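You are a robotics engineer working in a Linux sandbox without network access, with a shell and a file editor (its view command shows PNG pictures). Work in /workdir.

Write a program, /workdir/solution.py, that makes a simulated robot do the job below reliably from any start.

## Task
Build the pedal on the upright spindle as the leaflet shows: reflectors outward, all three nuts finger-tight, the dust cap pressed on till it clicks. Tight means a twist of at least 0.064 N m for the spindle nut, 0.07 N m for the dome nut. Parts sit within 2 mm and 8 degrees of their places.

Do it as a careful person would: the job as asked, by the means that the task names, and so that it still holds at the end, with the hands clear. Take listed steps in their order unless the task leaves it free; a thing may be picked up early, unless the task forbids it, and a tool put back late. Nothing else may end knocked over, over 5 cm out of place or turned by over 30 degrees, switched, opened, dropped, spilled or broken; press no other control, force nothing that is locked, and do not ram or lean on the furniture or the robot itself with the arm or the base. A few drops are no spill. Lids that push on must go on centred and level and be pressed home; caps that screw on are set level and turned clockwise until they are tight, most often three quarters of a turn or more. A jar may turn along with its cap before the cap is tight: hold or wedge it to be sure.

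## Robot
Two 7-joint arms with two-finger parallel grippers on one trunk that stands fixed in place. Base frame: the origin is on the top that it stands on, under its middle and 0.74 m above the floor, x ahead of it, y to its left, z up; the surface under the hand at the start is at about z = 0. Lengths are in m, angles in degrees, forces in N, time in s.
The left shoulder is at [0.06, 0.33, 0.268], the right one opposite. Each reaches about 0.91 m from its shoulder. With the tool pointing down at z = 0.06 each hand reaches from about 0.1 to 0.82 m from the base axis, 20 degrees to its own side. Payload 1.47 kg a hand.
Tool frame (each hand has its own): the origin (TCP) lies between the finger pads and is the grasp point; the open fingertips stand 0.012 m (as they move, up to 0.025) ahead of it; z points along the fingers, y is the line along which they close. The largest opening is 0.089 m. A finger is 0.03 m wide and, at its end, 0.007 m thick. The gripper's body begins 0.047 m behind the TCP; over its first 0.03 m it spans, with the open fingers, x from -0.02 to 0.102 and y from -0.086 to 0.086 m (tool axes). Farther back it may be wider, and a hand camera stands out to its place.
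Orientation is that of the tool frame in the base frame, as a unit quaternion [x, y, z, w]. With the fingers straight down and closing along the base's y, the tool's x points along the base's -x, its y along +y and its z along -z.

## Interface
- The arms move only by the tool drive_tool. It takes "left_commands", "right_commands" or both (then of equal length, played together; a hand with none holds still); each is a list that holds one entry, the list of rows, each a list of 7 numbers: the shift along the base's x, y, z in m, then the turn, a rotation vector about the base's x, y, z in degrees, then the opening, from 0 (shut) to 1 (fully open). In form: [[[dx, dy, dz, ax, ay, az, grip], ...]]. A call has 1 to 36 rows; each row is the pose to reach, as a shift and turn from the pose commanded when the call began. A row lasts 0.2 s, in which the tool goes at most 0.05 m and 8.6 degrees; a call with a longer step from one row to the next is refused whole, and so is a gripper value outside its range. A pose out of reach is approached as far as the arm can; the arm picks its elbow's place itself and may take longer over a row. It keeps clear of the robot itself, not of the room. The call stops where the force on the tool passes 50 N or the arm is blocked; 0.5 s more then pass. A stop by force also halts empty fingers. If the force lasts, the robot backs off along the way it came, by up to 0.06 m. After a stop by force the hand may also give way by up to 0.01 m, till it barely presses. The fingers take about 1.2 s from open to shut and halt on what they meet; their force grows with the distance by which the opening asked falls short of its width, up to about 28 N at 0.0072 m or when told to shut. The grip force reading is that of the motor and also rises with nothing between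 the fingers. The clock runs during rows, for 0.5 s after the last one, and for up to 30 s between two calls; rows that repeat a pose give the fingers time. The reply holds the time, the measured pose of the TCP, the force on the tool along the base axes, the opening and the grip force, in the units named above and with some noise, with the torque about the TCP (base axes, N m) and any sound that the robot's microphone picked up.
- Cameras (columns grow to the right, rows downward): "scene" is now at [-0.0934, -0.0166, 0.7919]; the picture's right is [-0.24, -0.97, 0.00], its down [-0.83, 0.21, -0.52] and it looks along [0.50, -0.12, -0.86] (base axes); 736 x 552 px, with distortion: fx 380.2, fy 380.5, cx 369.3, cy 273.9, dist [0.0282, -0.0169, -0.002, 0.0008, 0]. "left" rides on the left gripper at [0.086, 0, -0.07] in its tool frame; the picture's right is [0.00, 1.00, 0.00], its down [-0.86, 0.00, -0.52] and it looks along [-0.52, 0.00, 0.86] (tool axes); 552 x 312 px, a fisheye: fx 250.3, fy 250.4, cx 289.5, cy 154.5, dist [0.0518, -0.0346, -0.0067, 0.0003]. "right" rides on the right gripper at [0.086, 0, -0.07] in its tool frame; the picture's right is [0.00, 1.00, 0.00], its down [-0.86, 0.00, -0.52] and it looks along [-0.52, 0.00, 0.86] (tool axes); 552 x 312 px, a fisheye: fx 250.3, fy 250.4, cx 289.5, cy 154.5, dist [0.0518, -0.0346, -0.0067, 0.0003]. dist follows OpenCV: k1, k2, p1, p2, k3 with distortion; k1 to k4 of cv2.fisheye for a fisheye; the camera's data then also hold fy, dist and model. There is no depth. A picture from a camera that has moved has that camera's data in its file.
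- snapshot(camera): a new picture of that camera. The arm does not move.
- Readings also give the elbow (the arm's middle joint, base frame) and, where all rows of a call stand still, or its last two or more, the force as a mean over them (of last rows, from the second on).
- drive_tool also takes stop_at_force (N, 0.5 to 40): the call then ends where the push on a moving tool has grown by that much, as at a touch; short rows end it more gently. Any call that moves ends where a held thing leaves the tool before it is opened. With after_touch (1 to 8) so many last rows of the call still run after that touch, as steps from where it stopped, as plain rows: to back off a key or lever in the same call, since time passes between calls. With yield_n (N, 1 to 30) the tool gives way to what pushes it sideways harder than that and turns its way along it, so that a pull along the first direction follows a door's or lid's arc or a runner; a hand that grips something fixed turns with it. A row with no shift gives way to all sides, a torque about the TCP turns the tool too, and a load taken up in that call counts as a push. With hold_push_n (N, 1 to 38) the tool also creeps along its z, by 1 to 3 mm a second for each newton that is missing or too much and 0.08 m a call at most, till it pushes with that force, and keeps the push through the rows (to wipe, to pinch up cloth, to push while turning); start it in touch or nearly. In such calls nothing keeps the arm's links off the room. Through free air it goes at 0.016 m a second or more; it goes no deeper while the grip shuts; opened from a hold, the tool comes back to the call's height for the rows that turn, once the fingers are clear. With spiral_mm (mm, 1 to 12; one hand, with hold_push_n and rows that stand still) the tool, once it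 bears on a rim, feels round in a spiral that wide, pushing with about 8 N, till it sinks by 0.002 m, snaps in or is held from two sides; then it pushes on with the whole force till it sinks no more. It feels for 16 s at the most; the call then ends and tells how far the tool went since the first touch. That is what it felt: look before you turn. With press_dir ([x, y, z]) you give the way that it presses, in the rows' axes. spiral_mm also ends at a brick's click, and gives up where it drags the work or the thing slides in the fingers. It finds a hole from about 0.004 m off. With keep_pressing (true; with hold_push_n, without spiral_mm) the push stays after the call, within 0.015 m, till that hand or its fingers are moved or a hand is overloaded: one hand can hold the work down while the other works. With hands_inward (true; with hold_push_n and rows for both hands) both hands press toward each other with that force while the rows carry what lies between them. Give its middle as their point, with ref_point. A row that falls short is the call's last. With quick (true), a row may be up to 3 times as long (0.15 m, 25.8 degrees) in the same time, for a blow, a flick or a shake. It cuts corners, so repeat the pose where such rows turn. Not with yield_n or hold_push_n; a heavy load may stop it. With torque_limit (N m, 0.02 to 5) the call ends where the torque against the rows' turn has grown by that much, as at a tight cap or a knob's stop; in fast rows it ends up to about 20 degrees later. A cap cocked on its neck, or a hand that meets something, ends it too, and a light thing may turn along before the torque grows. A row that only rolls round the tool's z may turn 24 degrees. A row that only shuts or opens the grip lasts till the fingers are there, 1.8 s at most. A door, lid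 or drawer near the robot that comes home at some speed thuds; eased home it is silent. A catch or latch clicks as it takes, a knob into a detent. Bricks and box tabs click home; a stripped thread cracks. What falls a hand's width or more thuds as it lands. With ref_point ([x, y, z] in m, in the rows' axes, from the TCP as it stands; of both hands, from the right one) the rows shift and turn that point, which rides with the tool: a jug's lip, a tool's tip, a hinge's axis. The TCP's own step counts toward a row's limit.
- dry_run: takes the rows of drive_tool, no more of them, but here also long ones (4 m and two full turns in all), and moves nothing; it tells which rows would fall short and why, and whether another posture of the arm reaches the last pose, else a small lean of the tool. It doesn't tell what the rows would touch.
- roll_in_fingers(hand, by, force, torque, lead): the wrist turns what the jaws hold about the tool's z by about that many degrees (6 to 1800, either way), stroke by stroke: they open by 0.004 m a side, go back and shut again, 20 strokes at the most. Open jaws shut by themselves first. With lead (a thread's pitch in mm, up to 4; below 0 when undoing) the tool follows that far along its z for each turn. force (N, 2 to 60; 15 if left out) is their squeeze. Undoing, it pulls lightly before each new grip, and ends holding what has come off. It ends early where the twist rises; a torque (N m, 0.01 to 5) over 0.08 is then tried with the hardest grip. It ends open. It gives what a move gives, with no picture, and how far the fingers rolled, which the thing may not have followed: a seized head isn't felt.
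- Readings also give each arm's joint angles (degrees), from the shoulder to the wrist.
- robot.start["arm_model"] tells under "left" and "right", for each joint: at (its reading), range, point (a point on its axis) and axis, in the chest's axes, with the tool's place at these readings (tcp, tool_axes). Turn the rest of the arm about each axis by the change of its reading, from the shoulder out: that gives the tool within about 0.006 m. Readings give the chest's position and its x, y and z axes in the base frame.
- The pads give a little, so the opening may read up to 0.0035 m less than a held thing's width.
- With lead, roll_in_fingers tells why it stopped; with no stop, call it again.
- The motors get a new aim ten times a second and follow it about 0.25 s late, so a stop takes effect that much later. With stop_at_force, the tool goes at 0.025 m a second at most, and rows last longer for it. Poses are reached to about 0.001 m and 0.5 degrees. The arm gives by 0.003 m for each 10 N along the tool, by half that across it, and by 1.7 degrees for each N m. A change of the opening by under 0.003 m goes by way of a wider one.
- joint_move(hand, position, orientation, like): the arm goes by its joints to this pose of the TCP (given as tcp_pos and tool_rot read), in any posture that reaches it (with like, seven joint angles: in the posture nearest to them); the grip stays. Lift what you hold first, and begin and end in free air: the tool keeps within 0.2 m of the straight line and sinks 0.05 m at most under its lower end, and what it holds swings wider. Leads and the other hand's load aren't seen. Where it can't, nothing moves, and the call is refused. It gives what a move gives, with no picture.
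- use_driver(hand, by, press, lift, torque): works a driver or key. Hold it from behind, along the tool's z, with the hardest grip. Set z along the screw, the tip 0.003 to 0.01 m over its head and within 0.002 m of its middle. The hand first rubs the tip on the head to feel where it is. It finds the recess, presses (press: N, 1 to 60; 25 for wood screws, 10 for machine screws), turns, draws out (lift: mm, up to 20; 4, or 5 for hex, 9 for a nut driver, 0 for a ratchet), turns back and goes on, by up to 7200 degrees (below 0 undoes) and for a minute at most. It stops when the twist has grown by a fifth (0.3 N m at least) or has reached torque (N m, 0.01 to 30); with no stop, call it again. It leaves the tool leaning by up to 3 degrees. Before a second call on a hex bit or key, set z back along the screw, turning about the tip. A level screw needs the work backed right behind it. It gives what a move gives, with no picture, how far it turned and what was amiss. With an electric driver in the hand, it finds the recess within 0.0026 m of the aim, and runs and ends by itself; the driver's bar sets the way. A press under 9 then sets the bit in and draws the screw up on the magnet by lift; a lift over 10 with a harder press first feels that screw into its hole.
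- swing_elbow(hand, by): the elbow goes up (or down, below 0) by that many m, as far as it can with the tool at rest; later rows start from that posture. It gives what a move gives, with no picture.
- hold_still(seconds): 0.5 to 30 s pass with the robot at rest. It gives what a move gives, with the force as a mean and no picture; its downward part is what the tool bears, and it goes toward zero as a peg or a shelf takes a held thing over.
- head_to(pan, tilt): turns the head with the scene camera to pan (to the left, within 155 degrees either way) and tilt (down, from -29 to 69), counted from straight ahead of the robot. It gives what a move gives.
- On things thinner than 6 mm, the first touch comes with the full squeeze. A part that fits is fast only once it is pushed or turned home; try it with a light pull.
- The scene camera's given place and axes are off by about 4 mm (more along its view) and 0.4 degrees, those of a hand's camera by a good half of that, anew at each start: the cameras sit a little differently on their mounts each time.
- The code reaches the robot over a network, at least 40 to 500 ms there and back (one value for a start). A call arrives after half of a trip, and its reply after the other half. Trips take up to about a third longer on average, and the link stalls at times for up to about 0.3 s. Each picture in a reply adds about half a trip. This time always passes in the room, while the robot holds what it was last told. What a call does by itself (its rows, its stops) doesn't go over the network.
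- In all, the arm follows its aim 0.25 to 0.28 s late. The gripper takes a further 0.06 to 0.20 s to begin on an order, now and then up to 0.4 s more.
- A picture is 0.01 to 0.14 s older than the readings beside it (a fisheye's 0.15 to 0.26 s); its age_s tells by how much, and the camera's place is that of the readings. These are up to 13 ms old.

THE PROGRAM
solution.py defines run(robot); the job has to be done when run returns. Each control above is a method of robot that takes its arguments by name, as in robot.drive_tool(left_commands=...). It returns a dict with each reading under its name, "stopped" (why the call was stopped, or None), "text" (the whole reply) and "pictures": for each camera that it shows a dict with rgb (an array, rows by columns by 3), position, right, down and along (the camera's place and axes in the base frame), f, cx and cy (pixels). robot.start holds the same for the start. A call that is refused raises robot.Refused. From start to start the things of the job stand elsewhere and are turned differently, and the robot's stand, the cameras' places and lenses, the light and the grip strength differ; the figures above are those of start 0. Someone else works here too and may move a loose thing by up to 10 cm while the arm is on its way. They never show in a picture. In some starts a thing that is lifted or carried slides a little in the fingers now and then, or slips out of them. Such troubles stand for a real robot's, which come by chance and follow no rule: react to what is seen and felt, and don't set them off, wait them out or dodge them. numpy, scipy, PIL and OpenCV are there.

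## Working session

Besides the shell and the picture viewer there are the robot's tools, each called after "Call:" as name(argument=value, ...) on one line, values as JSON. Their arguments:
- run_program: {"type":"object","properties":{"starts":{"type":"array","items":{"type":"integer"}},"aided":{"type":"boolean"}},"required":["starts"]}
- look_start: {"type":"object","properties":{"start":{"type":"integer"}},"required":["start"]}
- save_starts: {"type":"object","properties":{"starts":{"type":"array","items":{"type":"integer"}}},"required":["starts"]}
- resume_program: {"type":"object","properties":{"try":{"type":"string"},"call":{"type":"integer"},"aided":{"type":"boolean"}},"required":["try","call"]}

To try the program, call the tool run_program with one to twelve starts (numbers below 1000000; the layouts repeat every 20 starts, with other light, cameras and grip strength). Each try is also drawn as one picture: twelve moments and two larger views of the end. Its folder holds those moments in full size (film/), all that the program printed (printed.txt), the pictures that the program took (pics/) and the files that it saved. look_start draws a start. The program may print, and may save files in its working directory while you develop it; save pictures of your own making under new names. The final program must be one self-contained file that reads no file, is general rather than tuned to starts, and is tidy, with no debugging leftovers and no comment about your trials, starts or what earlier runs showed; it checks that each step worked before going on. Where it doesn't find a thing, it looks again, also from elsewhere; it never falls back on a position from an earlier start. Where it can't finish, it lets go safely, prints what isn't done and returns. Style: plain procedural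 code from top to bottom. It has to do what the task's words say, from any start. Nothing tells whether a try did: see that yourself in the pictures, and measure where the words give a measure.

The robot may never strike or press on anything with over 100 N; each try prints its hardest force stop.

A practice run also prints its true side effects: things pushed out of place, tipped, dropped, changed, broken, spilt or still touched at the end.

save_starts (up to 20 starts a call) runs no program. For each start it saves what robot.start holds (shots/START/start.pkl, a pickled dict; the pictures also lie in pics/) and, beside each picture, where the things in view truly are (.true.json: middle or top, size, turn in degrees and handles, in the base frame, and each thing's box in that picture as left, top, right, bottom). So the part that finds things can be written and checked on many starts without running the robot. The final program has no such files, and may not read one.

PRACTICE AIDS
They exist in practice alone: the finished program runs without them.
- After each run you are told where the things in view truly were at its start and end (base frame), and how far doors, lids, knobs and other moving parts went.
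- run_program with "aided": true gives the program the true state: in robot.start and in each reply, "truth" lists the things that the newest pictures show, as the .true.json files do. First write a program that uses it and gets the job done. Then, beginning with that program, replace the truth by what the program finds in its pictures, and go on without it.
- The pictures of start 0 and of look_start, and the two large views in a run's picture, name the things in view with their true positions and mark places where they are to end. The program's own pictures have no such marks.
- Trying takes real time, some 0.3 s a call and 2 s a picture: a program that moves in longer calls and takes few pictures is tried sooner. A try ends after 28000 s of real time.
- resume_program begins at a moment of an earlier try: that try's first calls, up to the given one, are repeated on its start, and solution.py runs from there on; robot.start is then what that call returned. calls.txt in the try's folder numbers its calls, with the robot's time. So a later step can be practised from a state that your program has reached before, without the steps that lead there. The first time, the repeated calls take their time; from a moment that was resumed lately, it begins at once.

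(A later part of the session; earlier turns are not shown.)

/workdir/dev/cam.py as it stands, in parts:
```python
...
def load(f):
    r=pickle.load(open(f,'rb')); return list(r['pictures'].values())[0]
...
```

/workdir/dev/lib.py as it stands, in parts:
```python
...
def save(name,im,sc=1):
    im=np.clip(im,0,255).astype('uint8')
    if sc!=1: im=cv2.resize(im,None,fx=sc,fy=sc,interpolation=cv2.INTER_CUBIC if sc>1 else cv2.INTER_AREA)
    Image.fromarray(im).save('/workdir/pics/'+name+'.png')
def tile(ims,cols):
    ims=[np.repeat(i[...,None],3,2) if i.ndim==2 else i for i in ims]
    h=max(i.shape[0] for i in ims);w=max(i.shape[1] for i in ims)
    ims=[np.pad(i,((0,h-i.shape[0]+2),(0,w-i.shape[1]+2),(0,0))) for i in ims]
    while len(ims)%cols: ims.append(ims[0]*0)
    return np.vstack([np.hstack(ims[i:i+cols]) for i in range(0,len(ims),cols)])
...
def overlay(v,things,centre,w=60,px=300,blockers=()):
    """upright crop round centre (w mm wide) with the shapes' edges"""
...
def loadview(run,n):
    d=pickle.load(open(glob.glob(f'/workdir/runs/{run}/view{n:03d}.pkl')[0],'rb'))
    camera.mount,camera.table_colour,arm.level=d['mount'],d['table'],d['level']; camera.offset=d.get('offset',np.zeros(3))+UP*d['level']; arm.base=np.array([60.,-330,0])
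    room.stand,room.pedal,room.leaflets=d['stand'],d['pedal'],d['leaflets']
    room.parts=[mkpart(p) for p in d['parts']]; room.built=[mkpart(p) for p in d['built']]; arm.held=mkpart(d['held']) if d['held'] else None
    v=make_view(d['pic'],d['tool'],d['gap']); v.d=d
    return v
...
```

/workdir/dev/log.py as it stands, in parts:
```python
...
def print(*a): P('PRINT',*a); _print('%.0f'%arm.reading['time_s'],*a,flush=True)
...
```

View /workdir/pics/a.png

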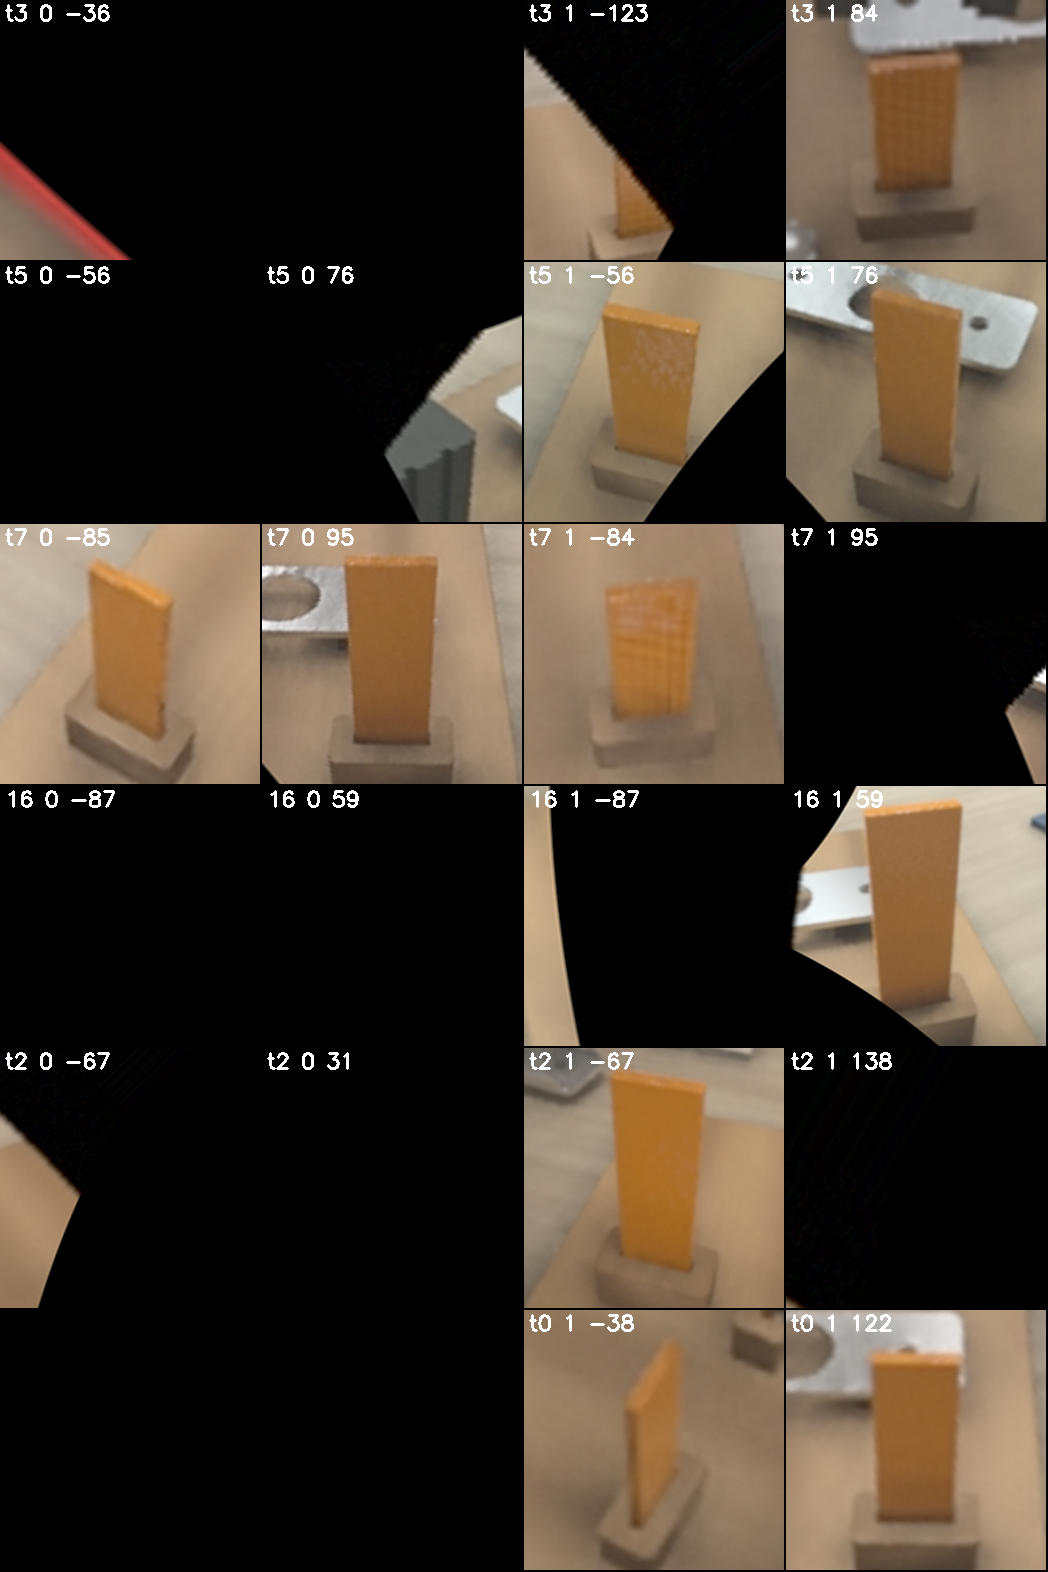

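```bash
cd /workdir; export OMP_NUM_THREADS=1 OPENBLAS_NUM_THREADS=1; cat > dev/t57.py <<'E'
exec(open('/workdir/dev/lib.py').read())
ims=[]
for run in ('025_start10','022_start2','022_start3','022_start7','022_start9','021_start4','021_start6','023_start8','025_start8'):
    seen={}
    for f in sorted(glob.glob(f'/workdir/runs/{run}/view*.pkl')):
        d=pickle.load(open(f,'rb'))
        for t in d['truth']:
            if t['name']=='pedal barrel' and t['tilt']>20:
                c=np.array(t['centre'])*1000
                seen.setdefault((tuple(np.round(c/3)),t['yaw'],t['tilt']),[]).append((np.linalg.norm(np.array(d['pic']['position'])*1000-c),int(f[-7:-4]),c))
    for k,l in seen.items():
        l.sort(key=lambda e:e[0]); print(run,l[0][2],k[1:],[(round(a),b) for a,b,c in l[:8]],len(l))
        if len(l)>3:
            for a,n,c in l[:5]: ims.append(overlay(loadview(run,n),[],c,150,300))
save('a',tile(ims,5))
E
python3 dev/t57.py
```

```text
025_start10 [393. -71.  26.] (16.0, 72) [(223, 51), (223, 52), (227, 85), (232, 84), (246, 53), (251, 50), (268, 86), (277, 83)] 52
022_start2 [355. -64.  47.] (-79.0, 99) [(215, 84), (237, 83), (259, 85), (293, 81), (294, 82), (324, 80), (332, 105), (332, 65)] 46
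022_start3 [214. -64.  13.] (30.0, 93) [(293, 229), (294, 237), (297, 131), (297, 377), (299, 400), (299, 354), (308, 312), (314, 376)] 348
022_start7 [ 231. -147.   13.] (-6.0, 93) [(251, 70), (251, 73), (252, 75), (270, 72), (270, 71), (271, 74), (367, 58), (368, 79)] 46
022_start9 [ 101. -518.   13.] (-67.0, 93) [(252, 70), (253, 139), (254, 93), (254, 116), (255, 162), (257, 322), (258, 449), (258, 895)] 1426
```

View /workdir/pics/a.png

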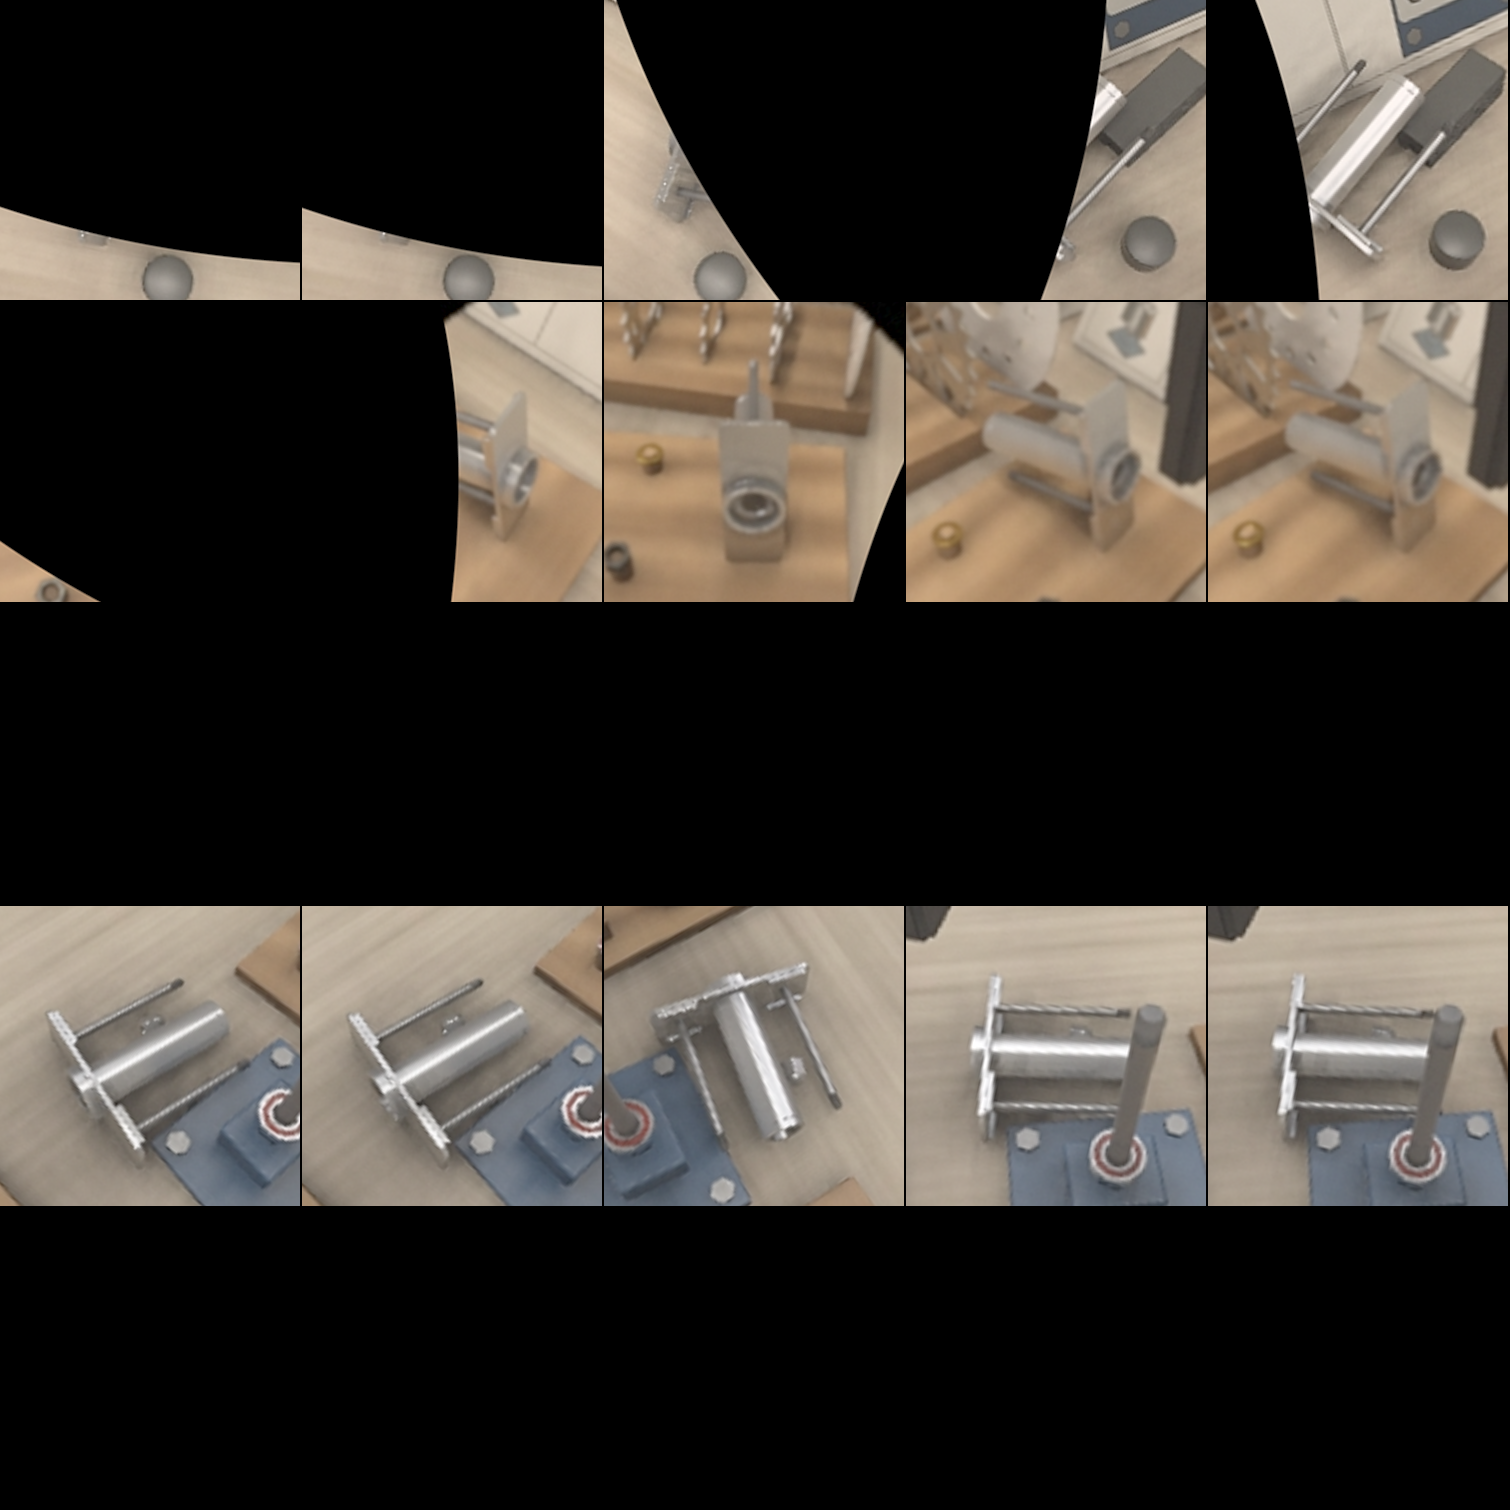

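```bash
cd /workdir; wc -l src/*.py; cat dev/mk.sh; cat src/a_motion.py
```

```text
  261 src/a_motion.py
  154 src/b_camera.py
  202 src/c_shapes.py
  413 src/d_find.py
  292 src/e_room.py
  307 src/f_hand.py
  509 src/g_build.py
 2138 total
#!/bin/bash
# mk.sh [extra files...]  -> solution.py
cd /workdir; cat src/*.py "$@" > solution.py; python3 -c "import solution" && wc -l solution.py; rm -rf __pycache__
"""Builds the block pedal on its spindle with the right hand and that hand's camera.

Lengths are in mm and angles in degrees; they are converted where the robot is called.
A pose is a 4 x 4 matrix in the base frame.
"""
from functools import lru_cache
from itertools import islice, product
from types import SimpleNamespace

import cv2
import numpy as np
from scipy import ndimage
from scipy.spatial import ConvexHull
from scipy.spatial.transform import Rotation

FULL_OPENING = 89.0
ROW_SHIFT, ROW_TURN, ROW_ROLL, MAX_ROWS = 45.0, 8.3, 22.0, 36
UP = np.array([0.0, 0.0, 1.0])

FELL_SHORT = "the hand fell short"

# aim and opening are what the hand was last told; held is the part that it carries.
arm = SimpleNamespace(robot=None, reading=None, aim=None, opening=FULL_OPENING, base=None, held=None, heard="")


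class Trouble(Exception):
    """A step did not work."""


class Dropped(Trouble):
    """The held part has left the fingers."""


class Missing(Trouble):
    """A thing is nowhere to be seen."""


# ---------------------------------------------------------------- poses

def shift(x=0.0, y=0.0, z=0.0):
    pose = np.eye(4)
    pose[:3, 3] = x, y, z
    return pose


def turn(x=0.0, y=0.0, z=0.0):
    """The pose of a rotation vector."""
    pose = np.eye(4)
    pose[:3, :3] = Rotation.from_rotvec([x, y, z], degrees=True).as_matrix()
    return pose


def apply(pose, points):
    return np.asarray(points, float) @ pose[:3, :3].T + pose[:3, 3]


def inverse(pose):
    return np.linalg.inv(pose)


def wrap(angle, period=360.0):
    return (angle + period / 2) % period - period / 2


def bearing(vector):
    return np.degrees(np.arctan2(vector[1], vector[0]))


def heading(angle):
    return np.array([np.cos(np.radians(angle)), np.sin(np.radians(angle)), 0.0])


def turn_between(start, end):
    return Rotation.from_matrix(end[:3, :3] @ start[:3, :3].T).as_rotvec(degrees=True)


def hand_pose(point, yaw, lean=0.0):
    """Fingers down with the camera looking along yaw; a lean points the fingers against that way."""
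    return shift(*point) @ turn(z=yaw) @ turn(y=180 + lean)


def hand_yaw(pose):
    return bearing(pose[:3, 1]) - 90


def hand_lean(pose):
    return np.degrees(np.arctan2(-pose[:3, 2] @ heading(hand_yaw(pose)), -pose[2, 2]))


def about(point, move):
    """The move made about a point instead of the origin."""
    return shift(*point) @ move @ shift(*-np.asarray(point, float))


# ---------------------------------------------------------------- moving the hand

def ask(control, **arguments):
    """Calls one of the robot's controls and notes what the microphone heard."""
    try:
        reply = getattr(arm.robot, control)(**arguments)
    except arm.robot.Refused as why:
        raise Trouble(f"the robot refused a call ({why})") from why
    arm.heard += reply.get("heard") or ""
    return reply


def measured(hand="right"):
    pose = shift(*np.array(arm.reading[hand + "_tcp_pos"]) * 1000)
    pose[:3, :3] = Rotation.from_quat(arm.reading[hand + "_tool_rot"]).as_matrix()
    return pose


def gap():
    return arm.reading["right_opening"] * 1000


def between(start, end, step=ROW_SHIFT, angle=ROW_TURN):
    """Poses along the straight way from start to end."""
    way, spin = end[:3, 3] - start[:3, 3], turn_between(start, end)
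    count = int(max(1, np.ceil(np.linalg.norm(way) / step), np.ceil(np.linalg.norm(spin) / angle)))
    poses = []
    for part in np.arange(1, count + 1) / count:
        pose = turn(*spin * part) @ start
        pose[:3, 3] = start[:3, 3] + way * part
        poses.append(pose)
    return poses


def through(start, poses):
    """The poses, with more between those that are too far apart for one row."""
    return [pose for ends in zip([start] + poses, poses) for pose in between(*ends)]


def rows_for(start, poses, openings):
    return [[*map(float, (pose[:3, 3] - start[:3, 3]) / 1000), *map(float, turn_between(start, pose)),
             float(np.clip(opening / FULL_OPENING, 0, 1))] for pose, opening in zip(poses, openings)]


def check_grip():
    part = arm.held
    if part and (gap() < max(part.gap - 2.5, 0.4 * part.gap, part.grip.opening + 0.8)
                 or "left the tool" in (arm.reading["stopped"] or "")):
        arm.held = None
        raise Dropped(f"the {part.kind.name} slipped out of the fingers")


def nearest_on(path, pose):
    """The pose, moved onto the nearest point of a path of poses."""
    points = np.array([step[:3, 3] for step in path])
    ways = np.diff(points, axis=0)
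    parts = (((pose[:3, 3] - points[:-1]) * ways).sum(1) / ((ways ** 2).sum(1) + 1e-9)).clip(0, 1)
    misses = points[:-1] + ways * parts[:, None] - pose[:3, 3]
    miss = min(misses, key=np.linalg.norm)
    return shift(*miss) @ pose if np.linalg.norm(miss) < 2.5 else pose


def drive(poses, openings=None, **options):
    """Plays the poses, one a row; returns why it stopped, or None."""
    openings = [arm.opening] * len(poses) if openings is None else openings
    first = 0
    while first < len(poses):
        last = first + 1
        while (last < min(len(poses), first + MAX_ROWS)
               and np.linalg.norm(turn_between(arm.aim, poses[last])) < 170):
            last += 1
        path = [arm.aim] + poses[first:last]
        rows = rows_for(arm.aim, path[1:], openings[first:last])
        arm.reading = ask("drive_tool", right_commands=[rows], **options)
        arm.aim, arm.opening, first = path[-1], openings[last - 1], last
        now, stop = measured(), arm.reading["stopped"]
        miss = now[:3, 3] - arm.aim[:3, 3]
        if "hold_push_n" in options:
            arm.aim = shift(z=miss[2]) @ arm.aim if not stop else now
        elif stop:
            arm.aim = nearest_on(path, now)
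        elif np.linalg.norm(miss) > 6 or np.linalg.norm(turn_between(now, arm.aim)) > 3:
            arm.aim, stop = now, FELL_SHORT
        elif not options and np.linalg.norm((path[-1] - path[0])[:3, 3]) > 5:
            # The joints move in small steps, so a small miss tells only a little about where the aim truly is.
            trust = np.where(np.abs(miss) > 1.8, 0.8, 0.2)
            arm.aim = shift(*trust * miss) @ turn(*0.3 * turn_between(arm.aim, now)) @ arm.aim
        check_grip()
        if stop:
            return stop
    return None


def go(pose, step=ROW_SHIFT, **options):
    """Straight to the pose, through what should be free air."""
    stop = drive(between(arm.aim, pose, step), **options)
    if stop:
        raise Trouble(stop)


def rise(height, step=ROW_SHIFT):
    go(shift(z=height) @ arm.aim, step)


def set_opening(opening):
    return drive([arm.aim], [opening])


def settle(goal, point, tolerance):
    """Goes to the goal and nudges the aim until a point of the tool frame is truly over or under its place there."""
    go(goal, 20)
    for _ in range(12):
        miss = (apply(goal, point) - apply(measured(), point)) * [1, 1, 0]
        if np.linalg.norm(miss) < tolerance:
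            break
        go(shift(*0.7 * miss) @ arm.aim)


def feel_down(depth, force=4.0, step=4.0):
    """Lowers the hand by at most that depth; tells whether it touched something."""
    return drive(between(arm.aim, shift(z=-depth) @ arm.aim, step), stop_at_force=force) is not None


def press(force, rows):
    """Pushes down with that force, as far as it goes."""
    drive([arm.aim] * rows, hold_push_n=force, press_dir=[0, 0, -1])


def ease_off(height):
    """Rises after a push, which leaves the aim deeper than the hand."""
    drive(between(arm.aim, shift(z=height) @ arm.aim, 10))


def raise_elbow():
    """Brings the elbow back over the arm; it strays sideways and down as the wrist turns."""
    elbow = np.array(arm.reading["right_elbow"]) * 1000 - arm.base
    if abs(elbow @ heading(bearing(arm.aim[:3, 3] - arm.base) + 90)) > 120:
        arm.reading = ask("swing_elbow", hand="right", by=0.3)


def wrist_roll_at(pose):
    """The last joint's reading to be expected there, within half a turn of its middle."""
    now = measured()
    swing = wrap(bearing(pose[:3, 3] - arm.base) - bearing(now[:3, 3] - arm.base))
    return wrap(arm.reading["right_joint angles"][6] + swing - hand_yaw(pose) + hand_yaw(now))


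def way_across(start, end, other_way=False):
    """Poses from start to end that keep off the arm's own base and within the wrist's range.

    Near the ends of that range, the wrist may get there by turning the other way round.
    """
    ends = [pose[:3, 3] - arm.base for pose in (start, end)]
    swing = wrap(bearing(ends[1]) - bearing(ends[0]))
    roll = wrist_roll_at(end)
    spin = swing - roll + wrist_roll_at(start) + other_way * np.copysign(360, roll)
    leans = hand_lean(start), hand_lean(end)
    radii = [np.hypot(*point[:2]) for point in ends]
    length = np.linalg.norm([np.radians(swing) * max(radii), radii[1] - radii[0], ends[1][2] - ends[0][2]])
    count = int(max(1, np.ceil(length / 40), np.ceil(np.hypot(spin, leans[1] - leans[0]) / 8)))
    poses = []
    for part in np.arange(1, count) / count:
        point = heading(bearing(ends[0]) + swing * part) * (radii[0] + (radii[1] - radii[0]) * part)
        point[2] = ends[0][2] + (ends[1][2] - ends[0][2]) * part
        poses.append(hand_pose(arm.base + point, hand_yaw(start) + spin * part,
                               leans[0] + (leans[1] - leans[0]) * part))
    return through(start, poses + [end])
```

```bash
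cd /workdir; cat src/b_camera.py src/c_shapes.py
```

```text
# ---------------------------------------------------------------- the hand's shape

def tip_length(opening):
    """How far the fingertips stand ahead of the TCP."""
    return 25.0 - (opening - 18.0) ** 2 / 390


def hand_boxes(opening):
    """Boxes (x range, y range, z range) round the fingers, knuckles, body, camera and wrist, in the tool frame."""
    half, tip = opening / 2, tip_length(opening)
    boxes = []
    for side in (-1, 1):
        boxes += [((-16, 16), (side * half, side * (half + 7)), (tip - 40, tip)),
                  ((-8, 8), (side * half, side * (half + 14)), (tip - 40, tip - 13)),
                  ((-18, 18), (side * half, side * (half + 26)), (tip - 52, tip - 34)),
                  ((-18, 18), (side * half, side * (half * 0.65 + 58)), (-60, tip - 52))]
    return boxes + [((-21, 38), (-52, 52), (-77, -47)), ((-38, 38), (-52, 52), (-150, -77)),
                    ((38, 102), (-22, 22), (-110, -55)), ((-62, -38), (-30, 30), (-130, -85)),
                    ((-55, 55), (-55, 55), (-300, -150))]


def box_points(box, step):
    """Points on a box's faces."""
    axes = [np.linspace(low, high, int(abs(high - low) / step) + 2) for low, high in box]
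    points = np.stack(np.meshgrid(*axes), -1).reshape(-1, 3)
    return points[np.isclose(points[..., None], box).any((1, 2))]


@lru_cache
def hand_points(opening):
    """Points all over the hand; those behind the fingers stand out a little, to be safe."""
    boxes = hand_boxes(opening)
    fingers = [box_points(box, 4) for box in boxes if box[2][1] > -5]
    return np.vstack(fingers + [box_points(box, 8) + 4 * UP for box in boxes if box[2][1] <= -5])


# ---------------------------------------------------------------- the hand's camera

# mount and offset correct the camera's given place, in its own frame and in the base frame.
camera = SimpleNamespace(mount=np.eye(4), offset=np.zeros(3), table_colour=None)


def make_view(picture, tool, opening):
    """A picture with its camera's place as given, and the pose and opening of the hand that took it."""
    pose = shift(*np.array(picture["position"]) * 1000 - camera.offset)
    axes = np.array([picture["right"], picture["down"], picture["along"]]).T
    pose[:3, :3] = Rotation.from_matrix(axes).as_matrix()
    rgb = picture["rgb"].astype(np.float32)
    view = SimpleNamespace(rgb=rgb, pose=pose, tool=tool, opening=opening, dist=picture["dist"],
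                           focal=np.array([picture["f"], picture["fy"]]),
                           centre=np.array([picture["cx"], picture["cy"]]))
    develop(view)
    return view


def develop(view):
    view.open_sight = open_sight(view)
    view.colour = colour_against_table(view)
    view.light = light_and_tint(view)
    view.grain = edge_directions(view)


def look():
    """A view from where the hand is, once it has come to rest."""
    drive([arm.aim])
    return make_view(ask("snapshot", camera="right")["pictures"]["right"], measured(), gap())


def eye(view):
    return (view.pose @ camera.mount)[:3, 3]


def project(view, points):
    """Where points of the base frame appear in the fisheye picture."""
    pose = view.pose @ camera.mount
    local = (points - pose[:3, 3]) @ pose[:3, :3]
    off_axis = np.maximum(np.hypot(local[..., 0], local[..., 1]), 1e-9)
    angle = np.minimum(np.arctan2(off_axis, local[..., 2]), 1.3)
    k, square = view.dist, angle * angle
    radius = angle * (1 + square * (k[0] + square * (k[1] + square * (k[2] + square * k[3]))))
    return local[..., :2] * (radius / off_axis)[..., None] * view.focal + view.centre


def sample(image, pixels, method=cv2.INTER_LINEAR):
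    """The image's values at an array of pixels of any shape; zero outside of it."""
    count = pixels.size // 2
    padded = np.zeros((count // 256 + 1, 256, 2), np.float32)
    padded.reshape(-1, 2)[:count] = pixels.reshape(-1, 2)
    values = cv2.remap(image, padded, None, method).reshape(-1, *image.shape[2:])
    return values[:count].reshape(*pixels.shape[:-1], *image.shape[2:])


def open_sight(view):
    """1 for the pixels that show the room, 0 for the lens's rim and the fingers."""
    mask = np.zeros(view.rgb.shape[:2], np.uint8)
    cv2.circle(mask, tuple(map(int, view.centre)), int(view.focal[0] * 1.06), 1, -1)
    mask[:2] = mask[-2:] = mask[:, :2] = mask[:, -2:] = 0
    fingers = np.zeros_like(mask)
    for box in hand_boxes(view.opening)[:8]:
        outline = cv2.convexHull(np.round(project(view, apply(view.tool, box_points(box, 12)))).astype(np.int32))
        cv2.fillConvexPoly(fingers, outline, 1)
    margin = 3 if camera.mount[:3, 3].any() else 17
    return (mask * (1 - cv2.dilate(fingers, np.ones((margin, margin), np.uint8)))).astype(np.float32)


def colour_against_table(view):
    """Lightness, warmth and greenness of each pixel, as logarithms that are zero on the bare table."""
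    red, green, blue = np.log(cv2.GaussianBlur(view.rgb, (0, 0), 0.6) + 4).transpose(2, 0, 1)
    colour = np.stack([green, red - blue, green - (red + blue) / 2], -1)
    lit = colour[(view.open_sight > 0) & (green > 4.3)]
    if camera.table_colour is None:
        return colour
    table = lit[np.abs(lit[:, 1] - camera.table_colour[1]) < 0.05]
    lightness = np.median(table[:, 0]) if len(table) > 5000 else camera.table_colour[0]
    return colour - np.float32([lightness, *camera.table_colour[1:]])


def learn_table_colour(views):
    """The commonest colour at table height is the table's."""
    spots = plane((100, -600), (450, 100), 5, 0)
    seen = np.vstack([sample(view.colour, project(view, spots))[sample(view.open_sight, project(view, spots)) > 0.99]
                      for view in views])
    counts, edges = np.histogram(seen[:, 1], np.arange(-0.5, 1.5, 0.02))
    commonest = edges[np.argmax(ndimage.gaussian_filter1d(counts, 1))] + 0.01
    camera.table_colour = np.median(seen[np.abs(seen[:, 1] - commonest) < 0.05], axis=0)
    for view in views:
        develop(view)


def light_and_tint(view):
    """Linear brightness, and two tints that are zero on the table whether it is lit or shaded."""
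    red, green, blue = ((view.rgb / 150) ** 2.2).transpose(2, 0, 1)
    warmth = 0.25 if camera.table_colour is None else camera.table_colour[1]
    red, blue = red * np.exp(-1.1 * warmth), blue * np.exp(1.1 * warmth)
    channels = [(red + 2 * green + blue) / 4, 1.3 * (red - blue), green - (red + blue) / 2]
    return cv2.GaussianBlur(np.stack(channels, -1).astype(np.float32), (0, 0), 0.5)


def edge_directions(view):
    """The direction of the edge at each pixel as a doubled angle, of length 1 on a clear edge."""
    smooth = cv2.GaussianBlur(view.light, (0, 0), 0.6)
    gain = 68 / (smooth[..., :1] + 0.02) ** 0.55
    across, down = (cv2.Sobel(smooth, cv2.CV_32F, *order) / 8 * gain for order in ((1, 0), (0, 1)))
    doubled = np.stack([(across ** 2 - down ** 2).sum(-1), (2 * across * down).sum(-1)], -1)
    strength = (across ** 2 + down ** 2).sum(-1, keepdims=True)
    rivals = cv2.GaussianBlur(strength, (0, 0), 1.5)[..., None]
    return 1.5 * doubled / (strength + rivals + 12) * view.open_sight[..., None]


def plane(low, high, step, z):
    xs, ys = np.arange(low[0], high[0], step), np.arange(low[1], high[1], step)
    return np.stack(np.broadcast_arrays(xs[:, None], ys[None, :], float(z)), -1)


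# ---------------------------------------------------------------- shapes

def ring(diameter, z, x=0.0, y=0.0, corners=32):
    angles = np.arange(corners) * 2 * np.pi / corners
    return np.c_[x + diameter / 2 * np.cos(angles), y + diameter / 2 * np.sin(angles), np.full(corners, z)]


def cylinder(diameter, foot, top, x=0.0, y=0.0, corners=32):
    return np.vstack([ring(diameter, foot, x, y, corners), ring(diameter, top, x, y, corners)])


def hexagon(across_flats, foot, top, x=0.0, y=0.0):
    """A hexagonal prism with two flats facing along y."""
    return cylinder(across_flats / np.cos(np.pi / 6), foot, top, x, y, 6)


def block(length, width, foot, top, x=0.0, y=0.0, chamfer=0.0):
    corners = [(length / 2 - chamfer, width / 2), (length / 2, width / 2 - chamfer)]
    return np.array([(x + i * a, y + j * b, z) for a, b in corners for i in (-1, 1) for j in (-1, 1)
                     for z in (foot, top)])


def edge_samples(start, end, normal, other_normal, spacing):
    """Rows of point, direction and the normals of the two faces that meet along the edge."""
    length = np.linalg.norm(end - start)
    count = max(1, round(length / spacing))
    return [(start + (end - start) * (k + 0.5) / count, (end - start) / length, normal, other_normal)
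            for k in range(count)]


def make_shape(pieces, marks=(), spacing=2.5):
    """A shape from convex pieces, each given by its corners, and closed lines drawn on upper (+1) or lower (-1) faces."""
    hulls = [ConvexHull(piece) for piece in pieces]
    solids = [np.unique(np.round(hull.equations, 5), axis=0) for hull in hulls]
    edges = []
    for hull, solid in zip(hulls, solids):
        own = []
        for face, neighbours in enumerate(hull.neighbors):
            for other in neighbours[neighbours > face]:
                normals = hull.equations[[face, other], :3]
                if normals[0] @ normals[1] < 0.9999:
                    ends = hull.points[np.intersect1d(hull.simplices[face], hull.simplices[other])]
                    own += edge_samples(*ends, *normals, spacing)
        own = np.array(own)
        edges.append(own[distance_to([other for other in solids if other is not solid], own[:, 0]) > 0.05])
    for line, facing in marks:
        edges += [np.array(edge_samples(start, end, facing * UP, facing * UP, spacing))
                  for start, end in zip(line, np.roll(line, -1, 0))]
    return SimpleNamespace(edges=np.vstack(edges), solids=solids, corners=np.vstack(pieces))


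def distance_to(solids, points):
    """How far the points are outside the nearest solid (at least; below zero inside of it)."""
    nearest = np.full(len(points), 1e3)
    for planes in solids:
        nearest = np.minimum(nearest, (points @ planes[:, :3].T + planes[:, 3]).max(1))
    return nearest


def solids_at(shape, pose):
    return [planes @ inverse(pose) for planes in shape.solids]


def joined(things):
    """One shape from pairs of shape and pose."""
    edges = [shape.edges @ pose[:3, :3].T + np.outer([1, 0, 0, 0], pose[:3, 3]) for shape, pose in things]
    return SimpleNamespace(edges=np.vstack(edges), solids=[planes for thing in things for planes in solids_at(*thing)],
                           corners=np.vstack([apply(pose, shape.corners) for shape, pose in things]))


def hidden_by(solids, points, eye_point):
    hidden = np.zeros(len(points), bool)
    for planes in solids:
        outside = points @ planes[:, :3].T + planes[:, 3] + 0.15
        rate = (eye_point - points) @ planes[:, :3].T + 1e-9
        crossing = -outside / rate
        hidden |= np.where(rate > 0, crossing, 1.0).min(1) > np.where(rate < 0, crossing, 0.0).max(1).clip(0)
    return hidden


ROD_RADIUS, SPINDLE_TOP, BOARD_TOP, STAND_TOP = 29.0, 131.0, 10.0, 6.0
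SLOT = np.array([(12, 6.5), (10.3, 6.5), (10.3, 8.3), (6.6, 8.3), (6.6, -8.3), (10.3, -8.3), (10.3, -6.5), (12, -6.5)])

STAND_FITTINGS = ([block(29.7, 37.3, STAND_TOP, 22.3), cylinder(7.8, 22.3, SPINDLE_TOP - 1, corners=24), cylinder(17.8, 33, 36.2)]
                  + [hexagon(9.7, STAND_TOP, 10.3, x, y) for x in (-25, 25) for y in (-35, 35)])
STAND = make_shape([block(70, 90, 0, STAND_TOP)] + STAND_FITTINGS, spacing=4)
STAND_DETAIL = make_shape(STAND_FITTINGS, spacing=2)
STAND_DETAIL.edges = STAND_DETAIL.edges[STAND_DETAIL.edges[:, 0, 2] > 9.9]
LEAFLET = make_shape([np.array([(x, y, z) for x, z in ((0, 0), (134, 265), (193, 0)) for y in (-210, 210)], float)],
                     spacing=8)
LEAFLET.edges = LEAFLET.edges[LEAFLET.edges[:, 0, 0] < 0.506 * LEAFLET.edges[:, 0, 2] + 1]
LARGE_BEARING = make_shape([cylinder(22, 0, 6)], [(ring(d, z), side) for d in (10, 13.4, 18.8)
                                                  for z, side in ((6, 1), (0, -1))])
SMALL_BEARING = make_shape([cylinder(16, 0, 5, corners=24)], [(ring(8.2, z, corners=20), side)
                                                              for z, side in ((5, 1), (0, -1))])
WASHER = make_shape([cylinder(15, 0, 1.8, corners=24)], [(ring(8.4, z, corners=20), side)
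                                                         for z, side in ((1.8, 1), (0, -1))])
SPINDLE_NUT = make_shape([hexagon(13, 0, 6.5)], [(ring(8.4, z, corners=20), side)
                                                 for z, side in ((6.5, 1), (0, -1))], spacing=1.5)
BARREL = make_shape([block(86, 29, 8, 10.5, chamfer=1.5), cylinder(21, 10.5, 83.5), cylinder(26, 0, 8)]
                    + [cylinder(5, 10.5, 81.5, x, corners=16) for x in (-ROD_RADIUS, ROD_RADIUS)],
                    [(ring(16.5, 83.5), 1)], spacing=3.5)
TREAD = make_shape([block(18.6, 24, 0, 62, -2.7), block(5.4, 3.7, 0, 62, 9.3, 10.15), block(5.4, 3.7, 0, 62, 9.3, -10.15),
                    block(1.7, 1.8, 0, 62, 11.15, 7.4), block(1.7, 1.8, 0, 62, 11.15, -7.4)],
                   [(ring(6, z, corners=12), side) for z, side in ((62, 1), (0, -1))])
TREAD_END = SimpleNamespace(edges=TREAD.edges[TREAD.edges[:, 0, 2] > 61.9], solids=TREAD.solids)
REFLECTOR = make_shape([block(3, 16, 0, 61)])
END_PLATE = make_shape([block(86, 29, 0, 2.5, chamfer=1.5)],
                       [(line, side) for z, side in ((2.5, 1), (0, -1))
                        for line in (ring(22, z), ring(5.9, z, -ROD_RADIUS, corners=12), ring(5.9, z, ROD_RADIUS, corners=12))],
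                       spacing=3.5)
DOME_NUT = make_shape([hexagon(11, 0, 8.5), np.vstack([ring(10.4 * np.cos(a), 8.5 + 4.7 * np.sin(a), corners=16)
                                                       for a in (0, 0.45, 0.9, 1.35)])],
                      [(ring(5, 0, corners=10), -1)], spacing=1.8)
DUST_CAP = make_shape([np.vstack([cylinder(25, 0, 18), ring(14, 19.5)])], [(ring(21, 0), -1)])
PEG = make_shape([cylinder(12, 0, 27, corners=8)])
REFLECTOR_HOLDER = make_shape([block(10, 24, 0, 19)])


# ---------------------------------------------------------------- fitting shapes to pictures

def seen_edges(view, shape, pose, blockers=()):
    """The shape's edge samples that the view can show: their numbers, pixels, normals and whether on the outline."""
    camera_point = apply(inverse(pose), eye(view))
    points, along, first, second = shape.edges.transpose(1, 0, 2)
    facing = [((camera_point - points) * normal).sum(1) > 0 for normal in (first, second)]
    bend = (first * second).sum(1)
    outline = facing[0] != facing[1]
    numbers = np.flatnonzero(outline | (facing[0] & facing[1] & ((bend < 0.6) | (bend > 0.99995))))
    numbers = numbers[~hidden_by(shape.solids, points[numbers], camera_point)]
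    placed = apply(pose, points[numbers])
    pixels = project(view, placed)
    way = project(view, apply(pose, points[numbers] + 0.1 * along[numbers])) - pixels
    normals = way[:, ::-1] * [1, -1] / (np.linalg.norm(way, axis=1, keepdims=True) + 1e-9)
    keep = (sample(view.open_sight, pixels) > 0.99) & ~hidden_by(blockers, placed, eye(view))
    return numbers[keep], pixels[keep], normals[keep], outline[numbers[keep]]


def nearest_edges(view, pixels, normals, reach):
    """How far along each normal the clearest edge within reach lies, and its contrast."""
    steps = np.arange(-reach - 1, reach + 1.01, 0.25)
    lines = pixels[:, None] + normals[:, None] * steps[:, None]
    beside = 0.8 * normals[:, None, ::-1] * [1, -1]
    profile = sum(sample(view.light, lines + k * beside, cv2.INTER_CUBIC) for k in (-1, 0, 1)) / 3
    gain = 68 / (np.abs(profile[..., 0]).mean(1, keepdims=True) + 0.02) ** 0.55
    slope, steps = np.linalg.norm(profile[:, 4:] - profile[:, :-4], axis=2) * gain, steps[3:-3]
    before, here, after = slope[:, :-2], slope[:, 1:-1], slope[:, 2:]
    peaks = here * (here >= before) * (here >= after)
    best = np.arange(len(pixels)), (peaks * np.exp(-(steps / reach) ** 2)).argmax(1)
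    bend = np.minimum(before[best] - 2 * here[best] + after[best], -1e-6)
    return steps[best[1]] + 0.125 * np.clip((before[best] - after[best]) / bend, -2, 2), peaks[best]


def fit(views, shape, placed, spreads, reaches=(4, 2.5, 1.5, 1.2), blockers=()):
    """The pose placed(*values) whose edges meet the pictures' edges; spreads tell how far values may be from zero."""
    values = np.zeros(len(spreads))
    for reach in reaches:
        pose, found = placed(*values), []
        for view in views:
            numbers, pixels, normals, outline = seen_edges(view, shape, pose, blockers)
            if len(numbers) > 3:
                offsets, contrast = nearest_edges(view, pixels, normals, reach)
                weights = np.sqrt(np.clip(contrast - 2.5, 0, 20) / 20) * np.where(outline, 1.0, 0.6)
                found.append((view, shape.edges[numbers, 0], pixels + normals * offsets[:, None], normals * weights[:, None]))
        if not found:
            break

        def misses(trial):
            pose = placed(*trial)
            return np.concatenate([((project(view, apply(pose, points)) - targets) * normals).sum(1)
                                   for view, points, targets, normals in found])

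        now = misses(values)
        slopes = np.array([(misses(values + 0.01 * unit) - now) / 0.01 for unit in np.eye(len(values))]).T
        prior, change = (0.5 / np.array(spreads)) ** 2, np.zeros(len(values))
        for _ in range(15):
            trusted = slopes.T / (1 + ((now + slopes @ change) / max(0.3, reach / 5)) ** 2)
            change = -np.linalg.solve(trusted @ slopes + np.diag(prior), trusted @ now + prior * values)
        values = values + change
    return placed(*values)


def edge_match(views, shape, pose, moves=np.zeros((1, 3)), blockers=()):
    """How well the pictures' edges follow the shape's, from about 0 to 1, with the pose shifted by each of the moves."""
    total, count = np.zeros(len(moves)), 8.0
    for view in views:
        numbers, pixels, normals, outline = seen_edges(view, shape, pose, blockers)
        if len(numbers) > 3:
            points = apply(pose, shape.edges[numbers, 0])
            weights = np.where(outline, 1.0, 0.5)
            doubled = np.c_[normals[:, 0] ** 2 - normals[:, 1] ** 2, 2 * normals[:, 0] * normals[:, 1]]
            if np.abs(moves).max() < 6:
                slopes = project(view, points + np.eye(3)[:, None]) - pixels
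                moved = np.float32(moves) @ np.float32(slopes).reshape(3, -1) + np.float32(pixels).ravel()
            else:
                moved = project(view, points + moves[:, None])
            grain = sample(view.grain, moved.reshape(-1, 2)).reshape(len(moves), -1)
            total += grain @ np.float32(doubled * weights[:, None]).ravel()
            count += weights.sum()
    return total / count
```

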